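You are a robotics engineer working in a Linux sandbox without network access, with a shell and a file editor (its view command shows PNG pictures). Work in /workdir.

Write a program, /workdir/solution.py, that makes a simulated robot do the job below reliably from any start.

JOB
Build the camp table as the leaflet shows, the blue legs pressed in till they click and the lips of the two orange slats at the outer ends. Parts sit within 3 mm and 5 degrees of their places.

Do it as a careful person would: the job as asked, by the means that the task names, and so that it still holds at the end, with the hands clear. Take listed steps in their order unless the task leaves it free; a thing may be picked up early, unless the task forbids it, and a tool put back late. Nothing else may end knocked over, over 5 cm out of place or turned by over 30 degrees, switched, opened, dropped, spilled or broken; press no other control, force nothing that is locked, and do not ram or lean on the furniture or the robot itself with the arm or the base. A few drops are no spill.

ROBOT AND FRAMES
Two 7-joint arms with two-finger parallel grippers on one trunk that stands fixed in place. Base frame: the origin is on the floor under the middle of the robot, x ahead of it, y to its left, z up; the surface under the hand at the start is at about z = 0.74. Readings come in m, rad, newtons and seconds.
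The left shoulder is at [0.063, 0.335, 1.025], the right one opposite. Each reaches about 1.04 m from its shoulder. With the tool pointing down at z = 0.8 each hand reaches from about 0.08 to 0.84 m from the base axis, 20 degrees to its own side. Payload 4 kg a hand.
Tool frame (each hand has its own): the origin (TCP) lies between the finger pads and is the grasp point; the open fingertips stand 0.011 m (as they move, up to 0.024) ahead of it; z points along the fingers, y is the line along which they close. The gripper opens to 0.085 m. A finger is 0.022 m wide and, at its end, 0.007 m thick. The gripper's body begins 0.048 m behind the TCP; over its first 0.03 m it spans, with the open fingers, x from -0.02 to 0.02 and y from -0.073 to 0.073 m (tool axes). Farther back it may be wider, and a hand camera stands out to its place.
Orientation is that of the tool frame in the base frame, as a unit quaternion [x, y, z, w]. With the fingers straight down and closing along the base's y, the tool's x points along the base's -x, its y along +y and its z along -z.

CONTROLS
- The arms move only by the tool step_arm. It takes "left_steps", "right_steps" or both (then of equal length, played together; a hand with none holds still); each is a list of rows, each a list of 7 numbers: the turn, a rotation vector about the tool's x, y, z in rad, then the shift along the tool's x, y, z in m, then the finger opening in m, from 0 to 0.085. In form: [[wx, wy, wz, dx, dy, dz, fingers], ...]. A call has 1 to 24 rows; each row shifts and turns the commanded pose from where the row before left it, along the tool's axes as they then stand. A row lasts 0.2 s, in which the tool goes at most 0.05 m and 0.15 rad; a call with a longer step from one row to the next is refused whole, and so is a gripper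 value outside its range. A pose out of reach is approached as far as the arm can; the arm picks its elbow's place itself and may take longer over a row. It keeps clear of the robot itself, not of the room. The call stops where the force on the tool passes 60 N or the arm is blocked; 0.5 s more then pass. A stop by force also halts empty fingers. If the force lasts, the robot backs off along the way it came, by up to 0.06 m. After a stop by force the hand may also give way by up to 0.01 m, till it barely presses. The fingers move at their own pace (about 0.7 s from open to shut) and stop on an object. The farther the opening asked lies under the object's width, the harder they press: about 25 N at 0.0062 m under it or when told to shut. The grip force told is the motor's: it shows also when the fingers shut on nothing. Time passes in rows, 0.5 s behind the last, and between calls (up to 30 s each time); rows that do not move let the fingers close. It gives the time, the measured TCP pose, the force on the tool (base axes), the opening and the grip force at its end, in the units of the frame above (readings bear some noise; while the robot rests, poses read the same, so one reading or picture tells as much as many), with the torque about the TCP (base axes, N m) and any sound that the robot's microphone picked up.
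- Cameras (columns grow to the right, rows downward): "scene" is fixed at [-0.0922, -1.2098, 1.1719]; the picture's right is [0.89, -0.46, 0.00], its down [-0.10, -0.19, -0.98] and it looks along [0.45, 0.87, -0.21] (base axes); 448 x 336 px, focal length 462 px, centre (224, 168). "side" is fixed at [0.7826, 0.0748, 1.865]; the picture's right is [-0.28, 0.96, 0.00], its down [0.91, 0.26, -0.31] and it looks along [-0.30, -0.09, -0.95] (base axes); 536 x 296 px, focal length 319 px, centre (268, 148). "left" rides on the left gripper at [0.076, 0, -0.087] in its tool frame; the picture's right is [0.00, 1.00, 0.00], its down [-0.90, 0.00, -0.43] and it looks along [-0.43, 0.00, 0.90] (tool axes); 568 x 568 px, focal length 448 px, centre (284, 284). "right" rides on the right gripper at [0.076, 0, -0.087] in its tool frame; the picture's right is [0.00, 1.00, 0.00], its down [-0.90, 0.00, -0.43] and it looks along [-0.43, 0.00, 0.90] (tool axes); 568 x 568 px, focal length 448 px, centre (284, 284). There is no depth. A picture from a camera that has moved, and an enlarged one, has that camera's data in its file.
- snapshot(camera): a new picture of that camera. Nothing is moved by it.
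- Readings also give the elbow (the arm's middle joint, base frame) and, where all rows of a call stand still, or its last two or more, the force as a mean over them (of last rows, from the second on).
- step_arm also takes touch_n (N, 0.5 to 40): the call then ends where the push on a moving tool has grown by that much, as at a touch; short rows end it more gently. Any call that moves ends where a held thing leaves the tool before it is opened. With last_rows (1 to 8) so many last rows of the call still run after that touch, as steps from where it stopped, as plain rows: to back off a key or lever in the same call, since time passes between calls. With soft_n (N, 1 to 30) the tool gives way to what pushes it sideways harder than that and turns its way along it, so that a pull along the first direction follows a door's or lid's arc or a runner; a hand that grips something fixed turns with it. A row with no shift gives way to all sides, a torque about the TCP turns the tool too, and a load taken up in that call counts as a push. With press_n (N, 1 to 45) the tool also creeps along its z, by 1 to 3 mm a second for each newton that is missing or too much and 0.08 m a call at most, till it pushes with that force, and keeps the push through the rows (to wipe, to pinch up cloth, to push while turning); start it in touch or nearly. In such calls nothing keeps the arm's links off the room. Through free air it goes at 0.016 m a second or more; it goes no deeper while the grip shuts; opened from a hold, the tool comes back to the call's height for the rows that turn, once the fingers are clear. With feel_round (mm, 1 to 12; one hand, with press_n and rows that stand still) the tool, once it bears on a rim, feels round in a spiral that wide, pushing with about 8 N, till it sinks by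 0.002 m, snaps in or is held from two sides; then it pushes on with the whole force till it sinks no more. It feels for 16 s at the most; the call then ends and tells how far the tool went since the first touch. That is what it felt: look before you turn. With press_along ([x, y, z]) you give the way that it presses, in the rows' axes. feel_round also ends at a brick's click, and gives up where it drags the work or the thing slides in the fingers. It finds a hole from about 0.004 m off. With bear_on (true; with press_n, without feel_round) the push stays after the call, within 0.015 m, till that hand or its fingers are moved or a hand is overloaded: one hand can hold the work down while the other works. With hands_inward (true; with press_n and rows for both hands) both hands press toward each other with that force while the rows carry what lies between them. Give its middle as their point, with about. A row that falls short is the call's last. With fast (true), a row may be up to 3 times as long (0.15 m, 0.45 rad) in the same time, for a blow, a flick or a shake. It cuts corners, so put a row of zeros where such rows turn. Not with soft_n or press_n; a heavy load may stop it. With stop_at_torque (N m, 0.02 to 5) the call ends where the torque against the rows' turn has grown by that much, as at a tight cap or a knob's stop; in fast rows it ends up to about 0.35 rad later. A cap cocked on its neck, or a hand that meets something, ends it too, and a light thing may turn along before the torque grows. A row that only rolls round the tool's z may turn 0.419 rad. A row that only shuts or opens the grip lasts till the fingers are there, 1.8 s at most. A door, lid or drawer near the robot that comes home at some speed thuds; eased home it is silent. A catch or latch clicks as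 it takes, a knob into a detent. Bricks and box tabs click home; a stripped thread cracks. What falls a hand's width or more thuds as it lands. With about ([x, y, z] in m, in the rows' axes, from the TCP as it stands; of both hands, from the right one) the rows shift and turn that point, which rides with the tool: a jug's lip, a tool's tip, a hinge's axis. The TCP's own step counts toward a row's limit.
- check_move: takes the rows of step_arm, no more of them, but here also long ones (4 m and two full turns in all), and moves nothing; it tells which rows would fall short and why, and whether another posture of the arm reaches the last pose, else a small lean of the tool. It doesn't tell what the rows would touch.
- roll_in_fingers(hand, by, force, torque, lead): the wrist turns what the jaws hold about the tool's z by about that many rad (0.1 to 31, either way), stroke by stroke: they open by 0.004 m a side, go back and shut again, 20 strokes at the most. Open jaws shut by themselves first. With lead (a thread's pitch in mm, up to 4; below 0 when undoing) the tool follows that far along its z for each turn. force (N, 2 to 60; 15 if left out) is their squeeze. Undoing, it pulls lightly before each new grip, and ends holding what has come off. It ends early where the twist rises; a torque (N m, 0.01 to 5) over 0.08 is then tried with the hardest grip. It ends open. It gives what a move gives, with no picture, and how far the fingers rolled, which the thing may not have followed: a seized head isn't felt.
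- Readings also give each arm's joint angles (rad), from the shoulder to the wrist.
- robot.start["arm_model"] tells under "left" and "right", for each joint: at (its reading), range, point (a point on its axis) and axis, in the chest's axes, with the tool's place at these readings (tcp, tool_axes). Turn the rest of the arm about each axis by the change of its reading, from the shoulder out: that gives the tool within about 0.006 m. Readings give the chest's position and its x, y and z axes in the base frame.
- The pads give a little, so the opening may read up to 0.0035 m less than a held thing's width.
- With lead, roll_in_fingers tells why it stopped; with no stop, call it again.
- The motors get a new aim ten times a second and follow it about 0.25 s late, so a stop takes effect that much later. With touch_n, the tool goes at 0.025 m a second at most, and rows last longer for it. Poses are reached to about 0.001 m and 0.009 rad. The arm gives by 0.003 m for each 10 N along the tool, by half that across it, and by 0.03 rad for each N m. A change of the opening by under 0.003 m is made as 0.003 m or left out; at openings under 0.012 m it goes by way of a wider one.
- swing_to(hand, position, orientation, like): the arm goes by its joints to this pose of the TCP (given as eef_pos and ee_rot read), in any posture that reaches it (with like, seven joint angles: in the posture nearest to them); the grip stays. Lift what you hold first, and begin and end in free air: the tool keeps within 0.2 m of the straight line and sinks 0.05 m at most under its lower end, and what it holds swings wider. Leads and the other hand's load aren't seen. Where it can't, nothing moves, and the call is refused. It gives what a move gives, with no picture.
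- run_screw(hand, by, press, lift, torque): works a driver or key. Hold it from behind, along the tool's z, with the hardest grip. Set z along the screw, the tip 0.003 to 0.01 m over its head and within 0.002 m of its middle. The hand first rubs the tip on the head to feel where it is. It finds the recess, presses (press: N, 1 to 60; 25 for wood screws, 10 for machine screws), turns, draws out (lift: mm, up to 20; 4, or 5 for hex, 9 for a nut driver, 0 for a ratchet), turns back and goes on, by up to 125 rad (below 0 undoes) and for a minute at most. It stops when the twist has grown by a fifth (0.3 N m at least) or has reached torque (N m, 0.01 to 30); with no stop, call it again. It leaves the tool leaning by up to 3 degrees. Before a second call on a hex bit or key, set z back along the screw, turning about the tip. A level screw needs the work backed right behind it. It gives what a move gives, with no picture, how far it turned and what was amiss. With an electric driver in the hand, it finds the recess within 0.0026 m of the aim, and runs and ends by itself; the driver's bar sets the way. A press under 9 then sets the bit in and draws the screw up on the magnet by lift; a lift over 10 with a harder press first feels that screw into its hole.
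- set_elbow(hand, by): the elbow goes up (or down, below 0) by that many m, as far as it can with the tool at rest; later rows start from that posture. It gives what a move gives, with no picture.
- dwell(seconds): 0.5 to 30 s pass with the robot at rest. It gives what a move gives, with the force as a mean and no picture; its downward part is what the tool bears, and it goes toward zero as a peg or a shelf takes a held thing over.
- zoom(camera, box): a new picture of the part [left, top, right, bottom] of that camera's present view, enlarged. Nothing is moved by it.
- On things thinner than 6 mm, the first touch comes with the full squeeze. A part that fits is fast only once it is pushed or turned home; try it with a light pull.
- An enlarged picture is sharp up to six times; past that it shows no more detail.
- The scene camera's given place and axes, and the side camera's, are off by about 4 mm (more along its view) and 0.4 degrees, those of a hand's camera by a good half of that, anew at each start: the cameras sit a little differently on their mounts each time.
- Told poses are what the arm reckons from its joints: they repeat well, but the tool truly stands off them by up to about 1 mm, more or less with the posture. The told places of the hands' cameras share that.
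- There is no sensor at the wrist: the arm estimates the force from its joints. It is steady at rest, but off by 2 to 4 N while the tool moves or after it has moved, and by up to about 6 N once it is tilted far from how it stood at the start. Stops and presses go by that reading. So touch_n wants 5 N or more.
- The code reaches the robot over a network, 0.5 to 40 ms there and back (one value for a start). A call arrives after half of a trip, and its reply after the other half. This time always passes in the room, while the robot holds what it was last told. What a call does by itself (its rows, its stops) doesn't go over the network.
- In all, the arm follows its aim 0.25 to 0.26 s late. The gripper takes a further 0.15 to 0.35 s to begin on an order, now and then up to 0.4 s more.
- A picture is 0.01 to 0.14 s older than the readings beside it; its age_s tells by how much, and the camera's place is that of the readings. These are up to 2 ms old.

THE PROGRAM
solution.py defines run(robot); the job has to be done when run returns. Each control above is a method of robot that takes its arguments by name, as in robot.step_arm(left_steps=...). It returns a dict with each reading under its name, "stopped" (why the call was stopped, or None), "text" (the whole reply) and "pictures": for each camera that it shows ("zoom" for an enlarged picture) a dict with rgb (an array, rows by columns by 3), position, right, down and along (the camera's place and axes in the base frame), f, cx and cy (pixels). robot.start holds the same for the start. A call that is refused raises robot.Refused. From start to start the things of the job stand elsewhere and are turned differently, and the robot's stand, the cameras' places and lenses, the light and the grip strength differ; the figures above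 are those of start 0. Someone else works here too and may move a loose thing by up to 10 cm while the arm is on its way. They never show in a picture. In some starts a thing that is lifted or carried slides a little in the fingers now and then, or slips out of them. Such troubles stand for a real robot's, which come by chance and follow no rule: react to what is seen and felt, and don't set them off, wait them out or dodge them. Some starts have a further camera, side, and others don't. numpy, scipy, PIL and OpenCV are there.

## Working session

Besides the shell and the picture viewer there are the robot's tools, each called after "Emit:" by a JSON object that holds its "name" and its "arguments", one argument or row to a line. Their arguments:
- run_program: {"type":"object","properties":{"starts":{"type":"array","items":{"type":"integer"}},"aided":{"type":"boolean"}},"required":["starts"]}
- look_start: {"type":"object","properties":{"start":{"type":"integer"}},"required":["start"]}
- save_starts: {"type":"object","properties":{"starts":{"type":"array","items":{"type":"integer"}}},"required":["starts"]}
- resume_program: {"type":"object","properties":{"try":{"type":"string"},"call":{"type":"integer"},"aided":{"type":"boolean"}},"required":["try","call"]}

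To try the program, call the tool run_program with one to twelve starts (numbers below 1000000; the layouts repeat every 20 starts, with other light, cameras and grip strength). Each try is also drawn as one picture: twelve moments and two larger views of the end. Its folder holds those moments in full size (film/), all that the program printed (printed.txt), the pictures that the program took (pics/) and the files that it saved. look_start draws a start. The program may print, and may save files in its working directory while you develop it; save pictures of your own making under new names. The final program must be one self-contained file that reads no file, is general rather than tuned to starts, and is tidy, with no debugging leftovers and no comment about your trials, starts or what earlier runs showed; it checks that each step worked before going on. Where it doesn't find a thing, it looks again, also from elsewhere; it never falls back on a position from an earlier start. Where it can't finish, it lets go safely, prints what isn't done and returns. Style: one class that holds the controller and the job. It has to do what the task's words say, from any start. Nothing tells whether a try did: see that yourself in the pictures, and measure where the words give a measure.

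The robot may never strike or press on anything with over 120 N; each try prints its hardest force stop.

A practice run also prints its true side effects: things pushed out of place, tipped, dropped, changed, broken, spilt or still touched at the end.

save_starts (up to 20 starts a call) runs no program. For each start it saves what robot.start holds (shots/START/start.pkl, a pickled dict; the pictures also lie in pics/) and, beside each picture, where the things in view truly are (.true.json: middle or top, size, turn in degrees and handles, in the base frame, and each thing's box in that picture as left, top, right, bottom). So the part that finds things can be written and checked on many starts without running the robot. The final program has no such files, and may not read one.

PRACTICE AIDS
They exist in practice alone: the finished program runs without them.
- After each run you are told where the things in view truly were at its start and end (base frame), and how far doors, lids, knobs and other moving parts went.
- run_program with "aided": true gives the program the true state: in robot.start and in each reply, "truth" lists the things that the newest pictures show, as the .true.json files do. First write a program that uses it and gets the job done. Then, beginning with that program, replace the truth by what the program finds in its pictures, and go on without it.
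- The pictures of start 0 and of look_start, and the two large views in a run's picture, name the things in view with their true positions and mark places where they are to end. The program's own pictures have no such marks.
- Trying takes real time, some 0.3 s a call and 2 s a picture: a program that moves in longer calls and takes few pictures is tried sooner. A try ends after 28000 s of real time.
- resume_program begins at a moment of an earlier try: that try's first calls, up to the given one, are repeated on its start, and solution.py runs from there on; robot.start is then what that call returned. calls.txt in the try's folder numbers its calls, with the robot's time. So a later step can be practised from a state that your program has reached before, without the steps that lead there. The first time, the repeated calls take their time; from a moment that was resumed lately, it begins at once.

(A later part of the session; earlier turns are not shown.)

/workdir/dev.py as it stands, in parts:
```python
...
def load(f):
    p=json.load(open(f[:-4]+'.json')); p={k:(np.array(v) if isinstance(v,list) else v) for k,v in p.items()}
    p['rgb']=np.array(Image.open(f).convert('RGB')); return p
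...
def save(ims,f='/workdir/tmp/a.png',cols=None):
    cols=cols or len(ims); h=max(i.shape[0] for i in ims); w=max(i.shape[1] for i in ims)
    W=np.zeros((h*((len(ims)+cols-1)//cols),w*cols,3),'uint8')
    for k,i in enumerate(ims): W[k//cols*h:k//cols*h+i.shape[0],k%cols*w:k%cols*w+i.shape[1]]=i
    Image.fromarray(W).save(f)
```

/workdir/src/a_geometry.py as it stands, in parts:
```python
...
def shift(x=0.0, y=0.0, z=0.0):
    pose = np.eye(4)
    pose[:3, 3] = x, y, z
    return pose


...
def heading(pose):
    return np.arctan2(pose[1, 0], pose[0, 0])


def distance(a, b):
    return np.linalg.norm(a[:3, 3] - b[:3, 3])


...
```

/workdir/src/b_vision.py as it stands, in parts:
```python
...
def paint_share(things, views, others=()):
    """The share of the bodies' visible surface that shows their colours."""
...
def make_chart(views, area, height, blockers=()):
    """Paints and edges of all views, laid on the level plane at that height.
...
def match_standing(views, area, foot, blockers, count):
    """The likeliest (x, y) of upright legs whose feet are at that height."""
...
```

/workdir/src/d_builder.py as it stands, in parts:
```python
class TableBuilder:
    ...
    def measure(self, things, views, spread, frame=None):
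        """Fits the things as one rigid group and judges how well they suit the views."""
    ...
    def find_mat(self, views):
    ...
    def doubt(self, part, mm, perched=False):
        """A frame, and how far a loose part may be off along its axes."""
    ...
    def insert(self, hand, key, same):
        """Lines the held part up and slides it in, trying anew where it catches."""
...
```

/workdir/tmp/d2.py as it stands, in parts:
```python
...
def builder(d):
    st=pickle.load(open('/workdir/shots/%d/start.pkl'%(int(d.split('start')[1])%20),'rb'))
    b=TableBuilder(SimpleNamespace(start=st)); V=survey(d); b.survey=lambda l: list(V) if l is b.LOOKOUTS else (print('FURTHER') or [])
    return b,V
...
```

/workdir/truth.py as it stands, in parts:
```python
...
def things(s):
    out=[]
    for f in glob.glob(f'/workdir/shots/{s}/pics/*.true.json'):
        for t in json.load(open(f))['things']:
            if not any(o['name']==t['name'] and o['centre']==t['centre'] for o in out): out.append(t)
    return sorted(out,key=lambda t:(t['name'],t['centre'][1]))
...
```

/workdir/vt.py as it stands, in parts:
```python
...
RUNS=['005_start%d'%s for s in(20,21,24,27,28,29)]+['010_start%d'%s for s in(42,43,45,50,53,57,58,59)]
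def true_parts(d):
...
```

```bash
cd /workdir; sed -n 520,960p src/d_builder.py
```

```text
        return np.inf if min(floor, room) < 0.0004 else 4 * float(ramp(room, 0.007, 0.0))

    def suits(self, hand, part, way):
        """A cost for taking the part with that grasp, apart from the arm's strain."""
        for opening, need in ((way.width + 0.002, 0.0003), (way.opening, 0.002)):
            if self.clearance(apply(way.tool, hand_shape(round(opening / MM)).skin),
                              [body(part.shape, np.eye(4))]) < need:
                return np.inf
        return self.crowding(hand, part, part.pose @ way.tool, way.opening, self.parts + self.fixtures)

    def strain_at(self, hand, tool):
        """The strain at a pose from which the hand has to rise."""
        if tool[2, 2] > -0.5:
            return np.inf
        shoulder = self.shoulder[hand]
        return max(strain(shoulder, tool), strain(shoulder, moved(tool, 0.03 * UP)))

    def plan(self, part, goal):
        """The best hand and grasp to bring a loose part to the goal; None if there is none."""
        options = []
        for hand, way in itertools.product(HANDS, grasps_of(part)):
            cost = way.cost + self.strain_at(hand, part.pose @ way.tool)
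            for same in alike(part.kind) if cost < np.inf else ():
                options.append((cost + self.strain_at(hand, goal @ same @ way.tool), hand, way, goal @ same))
        best, pick = SimpleNamespace(cost=np.inf), {}
        for cost, hand, way, pose in sorted(options, key=lambda option: option[0]):
            if cost >= best.cost:
                break
            if id(way) not in pick:
                pick[id(way)] = self.suits(hand, part, way)
            cost += pick[id(way)]
            if cost < best.cost:
                cost += self.crowding(hand, part, pose @ way.tool, way.width + 0.006, self.parts + self.fixtures)
            if cost < best.cost:
                best = SimpleNamespace(cost=cost, hand=hand, way=way, part=part)
        return best if best.cost < np.inf else None

    def best_turn(self, hand, goal):
        """Of the alike turns at the goal, the handiest for the held part; None if there is none."""
        part, options = self.held[hand], []
        for same in alike(part.kind):
            tool = goal @ same @ inverse(part.grip)
            cost = self.strain_at(hand, tool)
            if cost < np.inf:
                cost += min(9, self.crowding(hand, part, tool, part.width + 0.006, self.parts + self.fixtures))
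            options.append((cost, same))
        cost, same = min(options, key=lambda option: option[0])
        return same if cost < np.inf else None

    # ------------------------------------------------------------ handling

    def take(self, hand, part, way):
        """Looks at the part from two heights, then closes the fingers on it."""
        standing = part.kind == "leg" and part.pose[2, 2] > 0.8
        self.opening[hand] = way.opening
        views = []
        for back, mm in ((0.14, 4), (0.075, 1.2)) if standing else ((0.11, 4), (0.04, 1.2)):
            pose = within_reach(self.shoulder[hand], part.pose @ way.tool @ shift(z=-back))
            (self.glide if views else self.travel)(hand, pose)
            views.append(self.look(hand))
            frame, spread = self.doubt(part, mm, part.pose[2, 3] > self.mat.pose[2, 3] + 0.025)
            if not self.locate([part], views[-1:], spread, frame):
                raise Setback(f"the {part.kind} is no longer where it was")
        self.locate([part], views, spread, frame)
        if part.kind == "orange":
            turned = body(part.shape, part.pose @ HALF_TURN)
            self.forget(part)
            evidence = [self.measure([p], views, spread, frame).evidence for p in (part, turned)]
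            self.parts.append(part)
            if evidence[1] > evidence[0]:
                part.pose = turned.pose
                return False
        tool = part.pose @ way.tool
        self.glide(hand, tool @ shift(z=0.008 - back), 0.02)
        self.move(hand, tool, 0.01, touch_n=10)
        if distance(self.tool(hand), tool) > 0.003:
            raise Setback(f"the {hand} hand met something on its way to the {part.kind}")
        self.set_fingers(hand, 0)
        if abs(self.reading[hand + "_opening"] - way.width) > 0.003:
            self.set_fingers(hand, way.opening)
            raise Setback(f"the {hand} hand missed the {part.kind}")
        part.grip, part.width = inverse(way.tool), way.width
        self.held[hand] = part
        return True

    def pick_up(self, plan):
        self.make_way_for(plan.hand)
        if self.take(plan.hand, plan.part, plan.way):
            self.glide(plan.hand, moved(self.aim[plan.hand], 0.03 * UP), 0.015)

    def let_go(self, hand, spare=0.010):
        """Opens the fingers a little and draws them off the part."""
        part, self.held[hand] = self.held[hand], None
        self.set_fingers(hand, part.width + spare)
        back = 0.075 if part.kind == "leg" else 0.04
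        self.glide(hand, within_reach(self.shoulder[hand], self.aim[hand] @ shift(z=-back)), 0.025)

    def set_down(self, hand, pose):
        """Lays the held part on the mat."""
        part = self.held[hand]
        self.travel(hand, moved(pose, 0.03 * UP) @ inverse(part.grip))
        self.look(hand)
        tool = pose @ inverse(part.grip)
        self.glide(hand, moved(tool, 0.015 * UP))
        self.move(hand, tool, 0.01, touch_n=10)
        if distance(self.tool(hand), tool) > 0.005:
            raise Setback(f"the {part.kind} met something on its way down")
        part.pose = pose
        self.let_go(hand)

    def lay_aside(self, hand, then=None):
        """Lays the held part where there is room, if possible so that it can go on to a goal."""
        part = self.held[hand]
        ways = ways_to_lie(part.kind) + [np.eye(4)] * (part.kind == "leg")
        if part.kind != "leg":
            ways = [turn("x", quarters * np.pi / 2) for quarters in range(4)]
        way = min(ways, key=lambda w: (w @ inverse(part.grip))[2, 2])
        handy = [pose for pose in self.spare_places(part, way)
                 if self.strain_at(hand, pose @ inverse(part.grip)) < np.inf]
        if not handy:
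            raise Setback(f"there is no room to lay the {part.kind} down")
        for part.pose in handy if then is not None else ():
            if self.plan(part, then):
                return self.set_down(hand, part.pose)
        self.set_down(hand, handy[0])

    def shift_aside(self, part):
        """Picks a loose part up with the best grasp that also reaches a spare place."""
        way = turn("x", quarter_turns(part.pose) * np.pi / 2)
        if part.kind == "leg" and part.pose[2, 2] < 0.8:
            way = ways_to_lie("leg")[0]
        for pose in self.spare_places(part, way):
            plan = self.plan(part, pose)
            if plan:
                self.pick_up(plan)
                return plan.hand
        raise Setback(f"the {part.kind} can't be taken where it lies")

    def plan_handover(self, part):
        """Grasps and a meeting pose by which the other hand gets the part a quarter turn further."""
        quarters = quarter_turns(part.pose)
        taker_ways = [w for w in grasps_from(part.kind, 0 if quarters % 2 else 1)
                      if w.cost < 2 and w.opening > w.width + 0.015]
        meetings = [shift(0.46, 0, 0.97) @ flip @ turn("x", (45 + 90 * k) * DEG)
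                    for flip in (np.eye(4), HALF_TURN) for k in range(4)]
        options = []
        for (giver, taker), meeting in itertools.product((HANDS, HANDS[::-1]), meetings):
            def strain_there(hand, way):
                tool = meeting @ way.tool
                from_own_side = tool[1, 2] * self.shoulder[hand][1] < 0
                return way.cost + self.strain_at(hand, tool) if from_own_side else np.inf
            second = [(strain_there(taker, way), way) for way in taker_ways]
            for way in grasps_of(part):
                cost = strain_there(giver, way) + self.strain_at(giver, part.pose @ way.tool)
                options += [(cost + more, giver, way, taker, other, meeting)
                            for more, other in second if cost + more < np.inf]
        best, pick = None, {}
        for cost, giver, way, taker, other, meeting in sorted(options, key=lambda option: option[0]):
            if best and cost >= best.cost:
                break
            if id(way) not in pick:
                pick[id(way)] = self.suits(giver, part, way)
            cost += pick[id(way)]
            if cost < (best.cost if best else np.inf):
                points = apply(other.tool, hand_shape(round(other.opening / MM)).skin)
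                giving = body(hand_shape(round(way.opening / MM)), way.tool)
                if (self.clearance(points, [giving]) > 0.018
                        and self.clearance(points, [body(part.shape, np.eye(4))]) > 0.004):
                    best = SimpleNamespace(cost=cost, part=part, hand=giver, way=way,
                                           taker=taker, taker_way=other, meeting=meeting)
        return best

    def hand_over(self, plan):
        giver, part = plan.hand, plan.part
        self.pick_up(plan)
        if not self.held[giver]:
            return
        self.travel(giver, plan.meeting @ inverse(part.grip))
        self.look(giver)
        self.glide(giver, plan.meeting @ inverse(part.grip))
        self.look(giver)
        if self.take(plan.taker, part, plan.taker_way):
            self.let_go(giver, 0.02)
            self.glide(giver, self.aim[giver] @ shift(z=-0.08))
            self.park(giver)

    def fetch(self, kind, goal):
        """Gets a part of that kind into a hand that can bring it to the goal."""
        for _ in range(6):
            for hand in HANDS:
                if self.held[hand]:
                    right_kind = self.held[hand].kind == kind
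                    same = self.best_turn(hand, goal) if right_kind else None
                    if same is not None:
                        return hand, same
                    self.lay_aside(hand, goal if right_kind else None)
            parts = self.loose(kind)
            if not parts:
                raise Setback(f"no loose {kind} is found")
            plans = list(filter(None, (self.plan(part, goal) for part in parts)))
            if plans:
                self.pick_up(min(plans, key=lambda plan: plan.cost))
                continue
            part = min(parts, key=lambda p: distance(p.pose, goal))
            wrong_side_up = kind != "leg" and all((part.pose @ same)[2, 2] < 0.7 for same in alike(kind))
            handover = self.plan_handover(part) if wrong_side_up else None
            if handover:
                self.hand_over(handover)
            else:
                hand = self.shift_aside(part)
                if self.held[hand]:
                    self.lay_aside(hand, goal)
        raise Setback(f"the {kind} could not be got into a hand")

    # ------------------------------------------------------------ the job

    def track(self, views, key):
        """Measures anew the parts that carry a slot."""
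        if not self.locate(self.built(), views, (3, 3, 1, 0, 0, 1.2)):
            raise Setback("the frame is no longer where it was")
        for parent in parents(key):
            if parent[0] in ("skid", "leg"):
                side = parent[1] if parent[0] == "skid" else parent[1][0]
                keys = [("skid", side), ("leg", (side, 1)), ("leg", (side, -1))]
                group, spread = [self.slots[k] for k in keys if self.slots[k]], (1, 2, 0.4, 0, 0, 1.2)
            else:
                group, spread = [self.slots[parent]], (0.6, 0.6, 0.3, 0, 0, 0.3)
            self.locate(group, views, spread)

    def line_up(self, hand, key, same, offset):
        """Brings the held part to its goal plus the offset, measuring both as it goes."""
        part, shoulder = self.held[hand], self.shoulder[hand]

        def tool_at(lift=0.0):
            return moved(self.goal(key), offset + lift * UP) @ same @ inverse(part.grip)

        stations = [tool_at(0.075)]
        if key[0] == "rail":
            inward = np.sign((self.slots["spine", 0].pose - tool_at())[:3, 3] @ tool_at()[:3, 1])
            pins = [apply(self.slots[leg].pose, 0.09 * UP) for leg in parents(key)]
            stations = [moved(tool_at(), pin - apply(tool_at(), np.array([0.035, -0.05 * inward, 0.11])))
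                        for pin in pins]
        views = []
        for station in stations:
            self.travel(hand, within_reach(shoulder, station))
            views.append(self.look(hand))
        self.track(views, key)
        self.travel(hand, tool_at(0.02 if key[0] == "skid" else 0.004))
        self.glide(hand, tool_at(), 0.01)
        for _ in range(4):
            view = self.look(hand)
            self.track(views + [view], key)
            correction = tool_at() @ inverse(view.tool)
            points = apply(part.pose, part.shape.corners)
            self.move(hand, correction @ self.aim[hand], 0.005)
            if np.abs(apply(correction, points) - points).max() < 0.0008:
                break

    def feed(self, hand, direction, first, rest):
        """Slides the lined-up part in; if it catches early on, it is wiggled."""
        def lag():
            return (self.aim[hand] - self.tool(hand))[:3, 3] @ direction

        self.move(hand, moved(self.aim[hand], first * direction), 0.003)
        side = unit(np.cross(direction, (1, 0, 0.01)))
        for radius in (0.0012, 0.0024):
            if lag() > 0.0025:
                circle = [radius * (np.cos(a) * side + np.sin(a) * np.cross(direction, side))
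                          for a in np.arange(9) * np.pi / 4]
                self.play({hand: [moved(self.aim[hand], offset) for offset in circle + [np.zeros(3)]]})
        if lag() > 0.0025:
            return False
        self.move(hand, moved(self.aim[hand], rest * direction), 0.004)
        return lag() < 0.005

    def insert(self, hand, key, same):
        """Lines the held part up and slides it in, trying anew where it catches."""
        kind, part = key[0], self.held[hand]
        direction = -key[1] * self.slots["spine", 0].pose[:3, 0] if kind == "skid" else -UP
        gap, first, rest = {"skid": (0.028, 0.013, 0.016), "leg": (0.026, 0.012, 0.014),
                            "rail": (0.023, 0.013, 0.010)}.get(kind, (0.018, 0.0112, 0.0))
        for _ in range(3):
            self.line_up(hand, key, same, -gap * direction)
            start = self.aim[hand]
            if self.feed(hand, direction, first, rest):
                if kind in ("skid", "leg"):
                    return
                self.look(hand)
                offset, angle = misfit(kind, part.pose, moved(self.goal(key), (gap - first - rest) * UP))
                if angle < 1.6 * DEG and offset[2] < 0.002:
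                    return
            self.glide(hand, start, 0.006)
        raise Setback(f"the {kind} does not go in")

    def press_on(self, hand, point, newtons, until_click=False):
        """Presses on a point with the shut fingertips; tells if it clicked."""
        self.opening[hand] = 0.0
        tool = self.upright_at(hand, point + fingertip(0) * UP, heading(self.aim[hand]))
        self.travel(hand, moved(tool, 0.015 * UP))
        self.set_fingers(hand, 0.0)
        self.move(hand, tool, 0.005, touch_n=8)
        clicked = self.bear_down(hand, newtons, until_click)
        self.relax(hand, UP)
        self.glide(hand, moved(self.aim[hand], 0.03 * UP))
        return clicked

    def upright_at(self, hand, place, yaw):
        """The handiest tool pose at a place, as upright and as near to that yaw as can be."""
        options = [(strain(self.shoulder[hand], tool) + abs(more) / 90 + abs(lean) / 10, tool)
                   for more in range(-180, 180, 30) for lean in (0, -12, 12, 24)
                   for tool in [pointing_down(place, yaw + more * DEG, lean * DEG)]]
        return min(options, key=lambda option: option[0])[1]

    def confirm(self, hand, part, key):
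        """Looks whether the part that was just let go sits in its place."""
        self.opening[hand] = 0.06
        views = []
        for back in (0.03, 0.08):
            self.travel(hand, within_reach(self.shoulder[hand], self.aim[hand] @ shift(z=-back)))
            views.append(self.look(hand))
        if key[0] != "spine":
            self.track(views, key)
        spread = (1.5, 1.5, 1.5, 1, 1, 0) if part.kind == "leg" else (2, 2, 2.5, 1.5, 2, 1.2)
        if not (self.locate([part], views, spread) and self.sits(part, key, 4 if key[0] == "spine" else 1)):
            raise Setback(f"the {part.kind} does not sit in its place")
        self.seat(part, key)

    def skids_out(self):
        """How far the worst socket stands off its place on the spine."""
        return max(np.linalg.norm(apply(self.slots["skid", side].pose, socket) - apply(self.goal(("skid", side)), socket))
                   for side in (-1, 1) for socket in np.outer((-1, 1), (SOCKET_AT, 0, 0)))

    def square_up(self):
        """Pushes both skids against the spine's shoulders, one shut hand on each hub."""
        spine = self.slots["spine", 0].pose
        yaw = heading(spine) - np.pi / 2

        def behind_hub(hand, away, lift=0.0):
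            place = apply(spine, np.array([away if hand == "left" else -away, 0, fingertip(0) - 0.007 + lift]))
            return pointing_down(place, yaw)

        for hand in HANDS:
            self.opening[hand] = 0.0
            self.travel(hand, behind_hub(hand, 0.143, 0.03))
            self.set_fingers(hand, 0.0)
            self.move(hand, behind_hub(hand, 0.143), 0.01, touch_n=10)
            if distance(self.tool(hand), behind_hub(hand, 0.143)) > 0.004:
                raise Setback("there is no room behind a skid")
        for stroke in (np.linspace(0.141, 0.1235, 8), np.linspace(0.127, 0.139, 3)):
            self.play({hand: [behind_hub(hand, away) for away in stroke] for hand in HANDS})
        for hand in HANDS:
            self.glide(hand, behind_hub(hand, 0.139, 0.13))
        for side in (-1, 1):
            for key in [("skid", side), ("leg", (side, 1)), ("leg", (side, -1))]:
                if self.slots[key]:
                    self.slots[key].pose = self.goal(key)
        self.make_way_for("left")
        self.opening["left"] = 0.085
        views = []
        for away in (0.06, -0.06):
            self.travel("left", pointing_down(apply(spine, np.array([away, 0.02, 0.19])), yaw))
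            views.append(self.look("left"))
        for side in (-1, 1):
            self.track(views, ("leg", (side, 1)))

    def clear_site(self):
        """Moves loose rails and skids out of the frame's way."""
        for part in self.loose("rail", "skid"):
            if self.clearance(apply(part.pose, part.shape.skin), [body(SITE, self.site)]) < 0.006:
                hand = self.shift_aside(part)
                self.lay_aside(hand)

    def fill(self, key):
        """One step of the leaflet: fetches a part, fits it, and checks it."""
        kind = key[0]
        if not any(self.held.values()):
            if kind == "spine":
                self.choose_site()
            if kind in ("spine", "skid"):
                self.clear_site()
            elif kind in ("leg", "rail") and not (self.slots["rail", -1] or self.slots["rail", 1]):
                if self.skids_out() > (0.003 if kind == "leg" else 0.001):
                    self.square_up()
        slat = kind in ("bamboo", "orange")
        hand, same = self.fetch(kind, moved(self.goal(key), 0.007 * slat * UP))
        part = self.held[hand]
        self.make_way_for(hand)
        if kind == "spine":
            self.set_down(hand, self.site @ same)
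            return self.confirm(hand, part, key)
        self.insert(hand, key, same)
        clicked = False
        if kind in ("leg", "rail"):
            clicked = self.bear_down(hand, 30 if kind == "leg" else 10, kind == "leg")
        if not slat:
            self.relax(hand, self.goal(key)[:3, 1 if kind == "skid" else 2])
        part.pose = self.goal(key) @ same
        self.let_go(hand)
        if slat:
            self.press_on(hand, apply(self.goal(key), 0.006 * UP), 10)
        elif kind == "leg" and not clicked:
            self.press_on(hand, apply(self.goal(key), 0.097 * UP), 38, True)
        self.confirm(hand, part, key)

    def withdraw(self):
        """Raises both hands off whatever they touch."""
        for hand in HANDS:
            self.aim[hand] = self.tool(hand)
            if self.aim[hand][2, 3] < self.table + 0.2:
                self.move(hand, within_reach(self.shoulder[hand], moved(self.aim[hand], 0.05 * UP)), 0.015)

    def open_slots(self):
        return [key for key, part in self.slots.items() if not part]

    def build(self):
        for hand in HANDS[::-1]:
            self.unwind(hand)
        self.explore()
        upset = False
        for _ in range(self.MOST_SETBACKS):
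            try:
                if upset:
                    self.withdraw()
                    self.review()
                while self.open_slots():
                    self.fill(self.open_slots()[0])
                self.review()
                if not self.open_slots():
                    break
            except Setback as setback:
                print("setback:", setback)
                upset = True
        for hand in HANDS:
            self.park(hand)
        print("not done:", self.open_slots()) if self.open_slots() else print("the table is built")


def run(robot):
    TableBuilder(robot).build()
```

```bash
cd /workdir; cat vt.py; cat tmp/d2.py; cat truth.py; cat dev.py; cat mont.py
```

```text
import sys,glob,json,time,types,numpy as np,cv2
from dev import load,save
from truth import things
src=''.join(open(f).read() for f in sorted(glob.glob('/workdir/src/*.py')))
exec(compile(src,'sol','exec'),globals())
np.set_printoptions(suppress=True,linewidth=200,precision=3)
MOUNT=np.eye(4); MOUNT[:3,3]=[.076,0,-.087]
def draw(view,bodies,others=(),scale=1,crop=None,col=(255,0,0),im=None,gamma=.7):
    if im is None: im=cv2.resize((255*(view.rgb/255)**gamma).astype('uint8'),None,fx=scale,fy=scale,interpolation=cv2.INTER_CUBIC)
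    for b in bodies:
        t=outline(view,[b],[o for o in list(bodies)+list(others) if o is not b],b.pose)
        for u in t.pixels:
            x,y=np.round((u+.5)*scale-.5).astype(int); im[y:y+(2 if scale>1 else 1),x:x+(2 if scale>1 else 1)]=col
    return im
a_=np.arcsin(.430); MOUNT[:3,:3]=np.array([[0,1,0],[-np.cos(a_),0,-np.sin(a_)],[-np.sin(a_),0,np.cos(a_)]]).T
def view_of(f,w=85,mount=None):
    p=load(f); tool=camera_pose(p)@inverse(MOUNT)
    v=make_view(p,tool@(MOUNT if mount is None else mount),[body(fingers_shape(w),tool)]); v.tool=tool; v.pic=p; return v
def mask_of(v):
    u=np.stack(np.meshgrid(np.arange(0,568,2),np.arange(0,568,2)),-1).reshape(-1,2)
    d=np.c_[(u-v.centre)/v.f,np.ones(len(u))]@v.pose[:3,:3].T
    return cv2.resize(hidden(v.eye+d,v.eye,solids_of(v.cover)).reshape(284,284).astype('uint8'),(568,568),interpolation=0)
def survey(d):
    fs=[f for f in sorted(glob.glob(f'/workdir/runs/{d}/pics/*.png')) if f.endswith(('left.png','right.png')) and '/000_' not in f]
    out=[]
    for h in HANDS:
        F=[f for f in fs if f.endswith(h+'.png')]; V=[view_of(f) for f in F]; W=[]
        for v in V:
            u=types.SimpleNamespace(**v.__dict__); u.pose=MOUNT; u.eye=MOUNT[:3,3]; u.cover=[]; W.append(u)
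        r=fit([body(pads_shape(85.1),np.eye(4))],W,[1.5,1.5,2.5,.25,.25,.25],MOUNT)
        M=inverse(r.motion)@MOUNT
        out+=[view_of(f,85,M) for f in F]
    return out
RUNS=['005_start%d'%s for s in(20,21,24,27,28,29)]+['010_start%d'%s for s in(42,43,45,50,53,57,58,59)]
def true_parts(d):
    out=[]
    for t in things(int(d.split('start')[1])%20):
        k=[k for k in SHAPES if k in t['name']][0]
        yaw=t['yaw']+(90 if k in('skid','bamboo','orange') else 0); c=np.array(t['centre'])
        if t['tilt']<45: c[2]-={'rail':.006,'orange':.0045,'leg':.0485}.get(k,0)
        out.append(SimpleNamespace(kind=k,shape=SHAPES[k],pose=shift(*c)@turn('z',yaw*DEG),tilt=t['tilt']))
    return out
import sys; sys.path.insert(0,'/workdir')
from vt import *
import pickle
def builder(d):
    st=pickle.load(open('/workdir/shots/%d/start.pkl'%(int(d.split('start')[1])%20),'rb'))
    b=TableBuilder(SimpleNamespace(start=st)); V=survey(d); b.survey=lambda l: list(V) if l is b.LOOKOUTS else (print('FURTHER') or [])
    return b,V
if __name__=='__main__':
  for d in sys.argv[1:] or RUNS:
    b,V=builder(d); t0=time.time(); R={}; m=b.measure; ALL=[]
    def mm(things,*a,**k):
        r=m(things,*a,**k); R[id(r.poses[0])]=r; ALL.append((things[0].kind,r)); return r
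    b.measure=mm
    b.explore(); P=true_parts(d); b.choose_site()
    print(d,'t %.0f'%(time.time()-t0),'mat',b.mat.pose[:3,3],np.round(2*b.mat.shape.corners.max(0)[:2],3),'top %.4f'%b.mat.pose[2,3],'site',b.site[:2,3],'missing',[k for k in b.KIT if b.missing(k)])
    for k in b.KIT:
        o=[]
        for p in b.loose(k):
            t=min([t for t in P if t.kind==k],key=lambda t:distance(t.pose,p.pose)); r=R[id(p.pose)]; e=(p.pose-t.pose)[:3,3]*1000
            o.append('(%.0f,%.0f,%.0f|%.0f/%d s%.2f p%.2f%s)'%(*e,np.degrees(np.arccos(min(1,p.pose[2,2]))),t.tilt,r.share,r.paint,' lip%+.0f'%p.pose[1,1] if k=='orange' else ''))
        F=[r for kk,r in ALL if kk==k and min(distance(t.pose,r.poses[0]) for t in P if t.kind==k)>.015]
        w=max(F,key=lambda r:r.share*r.paint) if F else None
        print('   ',k,*o,'| false: s%.2f p%.2f n%d'%(w.share,w.paint,w.count) if w else '')
import json,glob,pickle
def things(s):
    out=[]
    for f in glob.glob(f'/workdir/shots/{s}/pics/*.true.json'):
        for t in json.load(open(f))['things']:
            if not any(o['name']==t['name'] and o['centre']==t['centre'] for o in out): out.append(t)
    return sorted(out,key=lambda t:(t['name'],t['centre'][1]))
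if __name__=='__main__':
  for s in range(20):
    st=pickle.load(open(f'shots/{s}/start.pkl','rb'))
    print('==',s,st['left_eef_pos'],st['right_eef_pos'],st['chest position'],list(st['pictures']))
    for t in things(s):
        print('   ',t['name'],t['centre'],t['yaw'],t['tilt'],t['foot_top_z'], t['size'] if s==0 else '', {k:v for k,v in t.items() if k not in('name','centre','yaw','tilt','foot_top_z','size','box')} or '')
import json, numpy as np, cv2
from PIL import Image
from scipy.spatial.transform import Rotation as Rot
def load(f):
    p=json.load(open(f[:-4]+'.json')); p={k:(np.array(v) if isinstance(v,list) else v) for k,v in p.items()}
    p['rgb']=np.array(Image.open(f).convert('RGB')); return p
def rect(p,o,ex,ey,xr,yr,res,grid=0.01):
    xs=np.arange(xr[0],xr[1],res); ys=np.arange(yr[0],yr[1],res)
    P=np.array(o)+xs[None,:,None]*np.array(ex)+ys[:,None,None]*np.array(ey)-p['position']
    z=P@p['along']; u=P@p['right']/z*p['f']+p['cx']-.5; v=P@p['down']/z*p['f']+p['cy']-.5
    im=cv2.remap(p['rgb'],u.astype('f'),v.astype('f'),cv2.INTER_CUBIC)
    im=(255*(im/255.)**0.7).astype('uint8'); g=im.copy()
    for k in range(int(np.ceil(xr[0]/grid)),int(xr[1]/grid)+1):
        x=int(round((k*grid-xr[0])/res)); cv2.line(g,(x,0),(x,len(ys)),(255,0,0) if k%5==0 else (255,255,0))
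        if k%2==0: cv2.putText(im,f'{k*grid*1000:.0f}',(x+1,10),0,.33,(255,0,0)); cv2.putText(g,f'{k*grid*1000:.0f}',(x+1,10),0,.33,(255,0,0))
    for k in range(int(np.ceil(yr[0]/grid)),int(yr[1]/grid)+1):
        y=int(round((k*grid-yr[0])/res)); cv2.line(g,(0,y),(len(xs),y),(255,0,0) if k%5==0 else (255,255,0))
        if k%2==0: cv2.putText(im,f'{k*grid*1000:.0f}',(1,y-1),0,.33,(255,0,0)); cv2.putText(g,f'{k*grid*1000:.0f}',(1,y-1),0,.33,(255,0,0))
    return cv2.addWeighted(im,.65,g,.35,0)
def save(ims,f='/workdir/tmp/a.png',cols=None):
    cols=cols or len(ims); h=max(i.shape[0] for i in ims); w=max(i.shape[1] for i in ims)
    W=np.zeros((h*((len(ims)+cols-1)//cols),w*cols,3),'uint8')
    for k,i in enumerate(ims): W[k//cols*h:k//cols*h+i.shape[0],k%cols*w:k%cols*w+i.shape[1]]=i
    Image.fromarray(W).save(f)
import sys
from PIL import Image, ImageDraw
def mont(files,out='/workdir/tmp/m.png',cols=2,size=568,rot=0):
    rows=(len(files)+cols-1)//cols
    W=Image.new('RGB',(cols*size,rows*size))
    for k,f in enumerate(files):
        i=Image.open(f).convert('RGB').rotate(rot)
        s=size/max(i.size); i=i.resize((int(i.size[0]*s),int(i.size[1]*s)),Image.LANCZOS)
        ImageDraw.Draw(i).text((3,3),'/'.join(f.split('/')[-3:]),fill=(255,255,0))
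        W.paste(i,((k%cols)*size,(k//cols)*size))
    W.save(out)
if __name__=='__main__':
    a=sys.argv[1:]
    mont(a[4:],a[0],int(a[1]),int(a[2]),int(a[3]))
```

```bash
cd /workdir; ls runs/010_start42/pics/*.png; python mont.py tmp/m.png 3 520 0 $(ls runs/010_start42/pics/*.png | grep -v 000_ | grep -E 'left|right')
```

```text
runs/010_start42/pics/000_left.png
runs/010_start42/pics/000_right.png
runs/010_start42/pics/000_scene.png
runs/010_start42/pics/000_side.png
runs/010_start42/pics/006_right.png
runs/010_start42/pics/008_right.png
runs/010_start42/pics/012_left.png
runs/010_start42/pics/014_left.png
runs/010_start42/pics/017_left.png
runs/010_start42/pics/019_left.png
```

View /workdir/tmp/m.png

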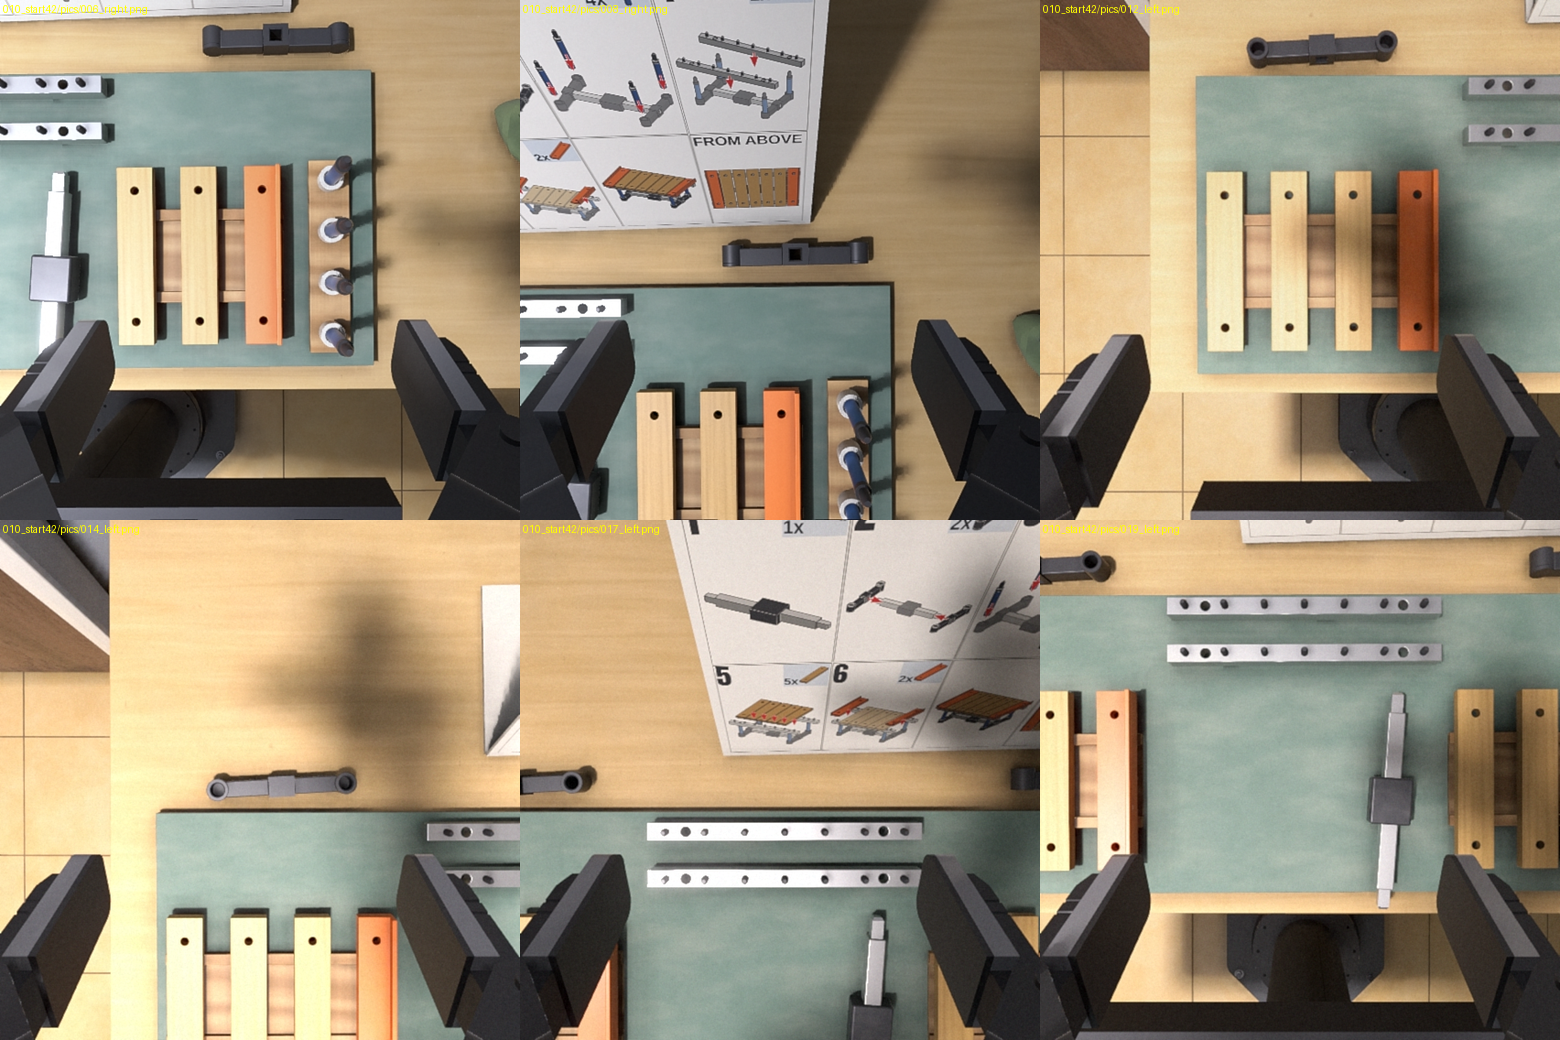

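```bash
cd /workdir; cat > tmp/d3.py <<'E'
import sys; sys.path.insert(0,'/workdir'); sys.path.insert(0,'/workdir/tmp')
from d2 import *
for d in sys.argv[1:]:
    b,V=builder(d); b.table=.74; b.find_mat(V); P=[t for t in true_parts(d) if t.kind=='leg']
    top=b.mat.pose[2,3]
    print(d)
    for x,y in match_standing(V,b.AREA,top+CUP_HEIGHT,[],11):
        part=SimpleNamespace(kind='leg',shape=SHAPES['leg'],pose=shift(x,y,top+CUP_HEIGHT))
        t=min(P,key=lambda t:distance(t.pose,part.pose))
        p0=paint_share([part],V); fr,sp=b.doubt(part,5); r=b.measure([part],V,sp,fr)
        print('  seed',(part.pose-t.pose)[:3,3]*1000,'p0 %.2f'%p0,'fit',(r.poses[0]-t.pose)[:3,3]*1000,'s%.2f p%.2f n%d'%(r.share,r.paint,r.count))
    for t in P:
        r=b.measure([t],V,(1,1,1,.1,.1,0),t.pose); print('  true',(r.poses[0]-t.pose)[:3,3]*1000,'s%.2f p%.2f n%d'%(r.share,r.paint,r.count))
E
python tmp/d3.py 010_start42 010_start45 010_start43
```

```text
010_start42
  seed [0.  2.  0.5] p0 0.71 fit [-2.568  0.097  0.941] s0.49 p0.73 n450
  seed [1.  2.  0.5] p0 0.56 fit [-2.344 -0.174  0.965] s0.47 p0.61 n370
  seed [3.  6.  0.5] p0 0.47 fit [ 8.129 10.017  0.357] s0.31 p0.40 n150
  seed [5.  6.  0.5] p0 0.34 fit [ 0.443 15.903  0.96 ] s0.38 p0.23 n188
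  seed [336.  188.    0.5] p0 0.37 fit [327.916 182.307  -1.556] s0.21 p0.30 n466
  seed [363.  287.    0.5] p0 0.35 fit [353.788 281.391  -0.02 ] s0.10 p0.34 n469
  seed [315.  215.    0.5] p0 0.33 fit [310.1   213.972  -1.221] s0.19 p0.31 n464
  seed [318.   65.    0.5] p0 0.37 fit [321.646  52.745   0.837] s0.23 p0.34 n233
  seed [339.  311.    0.5] p0 0.26 fit [324.786 308.499  -0.094] s0.23 p0.18 n361
  seed [303.   89.    0.5] p0 0.32 fit [305.191  79.388   0.564] s0.27 p0.30 n231
  seed [399.  218.    0.5] p0 0.03 fit [403.047 208.124   0.471] s0.15 p0.00 n141
  true [-2.045  0.326  0.378] s0.50 p0.44 n214
  true [-2.197  0.575  0.227] s0.39 p0.41 n184
  true [-2.016 -0.315  0.95 ] s0.47 p0.57 n371
  true [-2.358  0.139  0.745] s0.48 p0.72 n447
010_start45
  seed [6.  0.  0.5] p0 0.70 fit [-1.694 -0.97   0.591] s0.52 p0.58 n209
  seed [4.  0.  0.5] p0 0.47 fit [-1.878  0.043 -0.919] s0.50 p0.57 n358
  seed [-1.   0.   0.5] p0 0.60 fit [-3.086 -0.305 -0.082] s0.53 p0.60 n370
  seed [358.  348.    0.5] p0 0.40 fit [342.931 348.932  -0.186] s0.23 p0.31 n236
  seed [334.  264.    0.5] p0 0.35 fit [317.243 263.875  -0.743] s0.30 p0.27 n270
  seed [331.  378.    0.5] p0 0.29 fit [327.696 380.922  -0.06 ] s0.25 p0.24 n294
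  seed [310.  297.    0.5] p0 0.43 fit [298.379 294.293   0.088] s0.22 p0.37 n233
  seed [307.  237.    0.5] p0 0.22 fit [309.414 229.145   0.559] s0.23 p0.24 n371
  seed [199.  306.    0.5] p0 0.35 fit [204.672 300.084   0.622] s0.32 p0.09 n136
  seed [295.  174.    0.5] p0 0.30 fit [289.059 177.871   1.432] s0.15 p0.30 n464
  seed [307.  147.    0.5] p0 0.31 fit [311.557 144.328   0.522] s0.13 p0.30 n464
  true [-1.894 -0.456  0.241] s0.51 p0.25 n134
  true [-1.558 -0.41   0.101] s0.49 p0.61 n211
  true [-2.14  -0.452 -0.2  ] s0.50 p0.58 n371
  true [-2.251 -0.177 -0.877] s0.48 p0.56 n367
010_start43
  seed [1.  3.  0.5] p0 0.56 fit [-3.596  2.922  1.218] s0.56 p0.56 n359
  seed [-8.   2.   0.5] p0 0.50 fit [-3.203  2.529 -0.16 ] s0.62 p0.56 n375
  seed [0.  4.  0.5] p0 0.44 fit [-2.363  3.494  1.027] s0.57 p0.43 n368
  seed [-7.   4.   0.5] p0 0.36 fit [-1.919  2.651 -0.282] s0.56 p0.40 n465
  seed [178.  551.    0.5] p0 0.20 fit [184.154 551.745  -0.099] s0.28 p0.19 n332
  seed [235.  524.    0.5] p0 0.31 fit [247.913 513.75    5.189] s0.29 p0.30 n468
  seed [211.  386.    0.5] p0 0.21 fit [214.248 398.689   1.389] s0.20 p0.16 n333
  seed [262.  611.    0.5] p0 0.33 fit [261.034 607.625   0.549] s0.15 p0.33 n233
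  seed [259.  608.    0.5] p0 0.33 fit [260.933 607.592   0.65 ] s0.15 p0.33 n233
  seed [259.  611.    0.5] p0 0.33 fit [247.337 609.309  -0.039] s0.18 p0.33 n237
  seed [256.  611.    0.5] p0 0.33 fit [247.154 609.324   0.083] s0.18 p0.33 n237
  true [-2.766  2.495 -0.321] s0.61 p0.53 n373
  true [-2.492  2.925  0.832] s0.56 p0.43 n368
  true [-2.485  2.237 -0.386] s0.55 p0.39 n457
  true [-2.573  2.562  0.938] s0.55 p0.54 n360
```

```bash
cd /workdir; cat > tmp/d4.py <<'E'
import sys; sys.path.insert(0,'/workdir'); sys.path.insert(0,'/workdir/tmp')
from d2 import *
ims=[]
for d in RUNS:
    b,V=builder(d); b.table=.74; b.find_mat(V)
    c=make_chart(V,b.AREA,.755); L=c.layers
    ims.append((np.dstack([L['warm']*.5+L['plain'],L['mat']+L['plain'],L['blue']+L['plain']]).clip(0,1)*255).astype('uint8')[40:-40])
    print(d,b.mat.pose[:3,3],np.degrees(heading(b.mat.pose)).round(2),np.round(2*b.mat.shape.corners.max(0)[:2],3))
save(ims,cols=5)
E
python tmp/d4.py; python - <<'E'
import sys; sys.path.insert(0,'/workdir')
from truth import things
import pickle
for s in range(20):
    T=things(s); st=pickle.load(open(f'/workdir/shots/{s}/start.pkl','rb'))
    b=[t for t in T if 'bamboo' in t['name']]
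    print(s,st['chest position'],b[0]['centre'],b[0]['yaw'],sorted({t['name'] for t in T if not any(k in t['name'] for k in ('slat','leg','rail','skid','spine'))}))
E
```

```text
005_start20 [ 0.457 -0.009  0.755] -0.17 [0.33  0.879]
005_start21 [0.605 0.005 0.755] -0.4 [0.332 0.882]
005_start24 [ 0.566 -0.072  0.755] -0.25 [0.332 0.88 ]
005_start27 [0.445 0.019 0.755] -1.71 [0.334 0.884]
005_start28 [ 0.405 -0.058  0.755] 0.46 [0.333 0.88 ]
005_start29 [0.403 0.046 0.755] -1.65 [0.334 0.883]
010_start42 [0.491 0.011 0.755] 0.44 [0.333 0.882]
010_start43 [0.586 0.133 0.755] -0.26 [0.36  0.939]
010_start45 [0.505 0.091 0.755] 0.0 [0.33  0.882]
010_start50 [ 0.594 -0.026  0.755] -1.52 [0.333 0.882]
010_start53 [0.559 0.09  0.755] 0.0 [0.333 0.879]
010_start57 [0.508 0.04  0.755] -0.05 [0.33  0.882]
010_start58 [ 0.554 -0.049  0.755] 0.65 [0.334 0.883]
010_start59 [0.397 0.081 0.755] -0.01 [0.333 0.882]
0 [0.0001, 0.0002, 1.0248] [0.418, -0.259, 0.769] -90.0 []
1 [-0.0, -0.0, 1.0248] [0.562, -0.242, 0.769] -90.0 []
2 [0.0002, -0.0002, 1.0248] [0.453, -0.236, 0.769] -90.0 []
3 [-0.0001, 0.0001, 1.0248] [0.557, -0.148, 0.769] -91.0 []
4 [0.0001, -0.0001, 1.0249] [0.525, -0.321, 0.769] -90.0 []
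5 [-0.0001, 0.0, 1.0248] [0.468, -0.159, 0.769] -90.0 []
6 [0.0001, 0.0001, 1.0248] [0.563, -0.15, 0.769] -89.0 []
7 [0.0, 0.0001, 1.0248] [0.401, -0.226, 0.769] -92.0 []
8 [0.0, 0.0, 1.0251] [0.37, -0.307, 0.769] -90.0 []
9 [0.0001, -0.0, 1.0249] [0.358, -0.199, 0.769] -92.0 []
10 [0.0001, 0.0, 1.0248] [0.546, -0.272, 0.769] -92.0 []
11 [0.0001, 0.0, 1.0249] [0.578, -0.194, 0.769] -90.0 []
12 [-0.0, 0.0001, 1.0248] [0.458, -0.304, 0.769] -92.0 []
13 [-0.0001, -0.0, 1.0249] [0.518, -0.159, 0.769] -90.0 []
14 [-0.0001, -0.0001, 1.0249] [0.368, -0.209, 0.769] -90.0 []
15 [-0.0001, -0.0002, 1.0248] [0.453, -0.243, 0.769] -90.0 []
16 [0.0001, 0.0, 1.0249] [0.529, -0.163, 0.769] -90.0 []
17 [-0.0, 0.0001, 1.0248] [0.468, -0.209, 0.769] -90.0 []
18 [-0.0002, 0.0, 1.0248] [0.516, -0.296, 0.769] -90.0 []
19 [-0.0002, -0.0002, 1.0248] [0.357, -0.17, 0.769] -90.0 []
```

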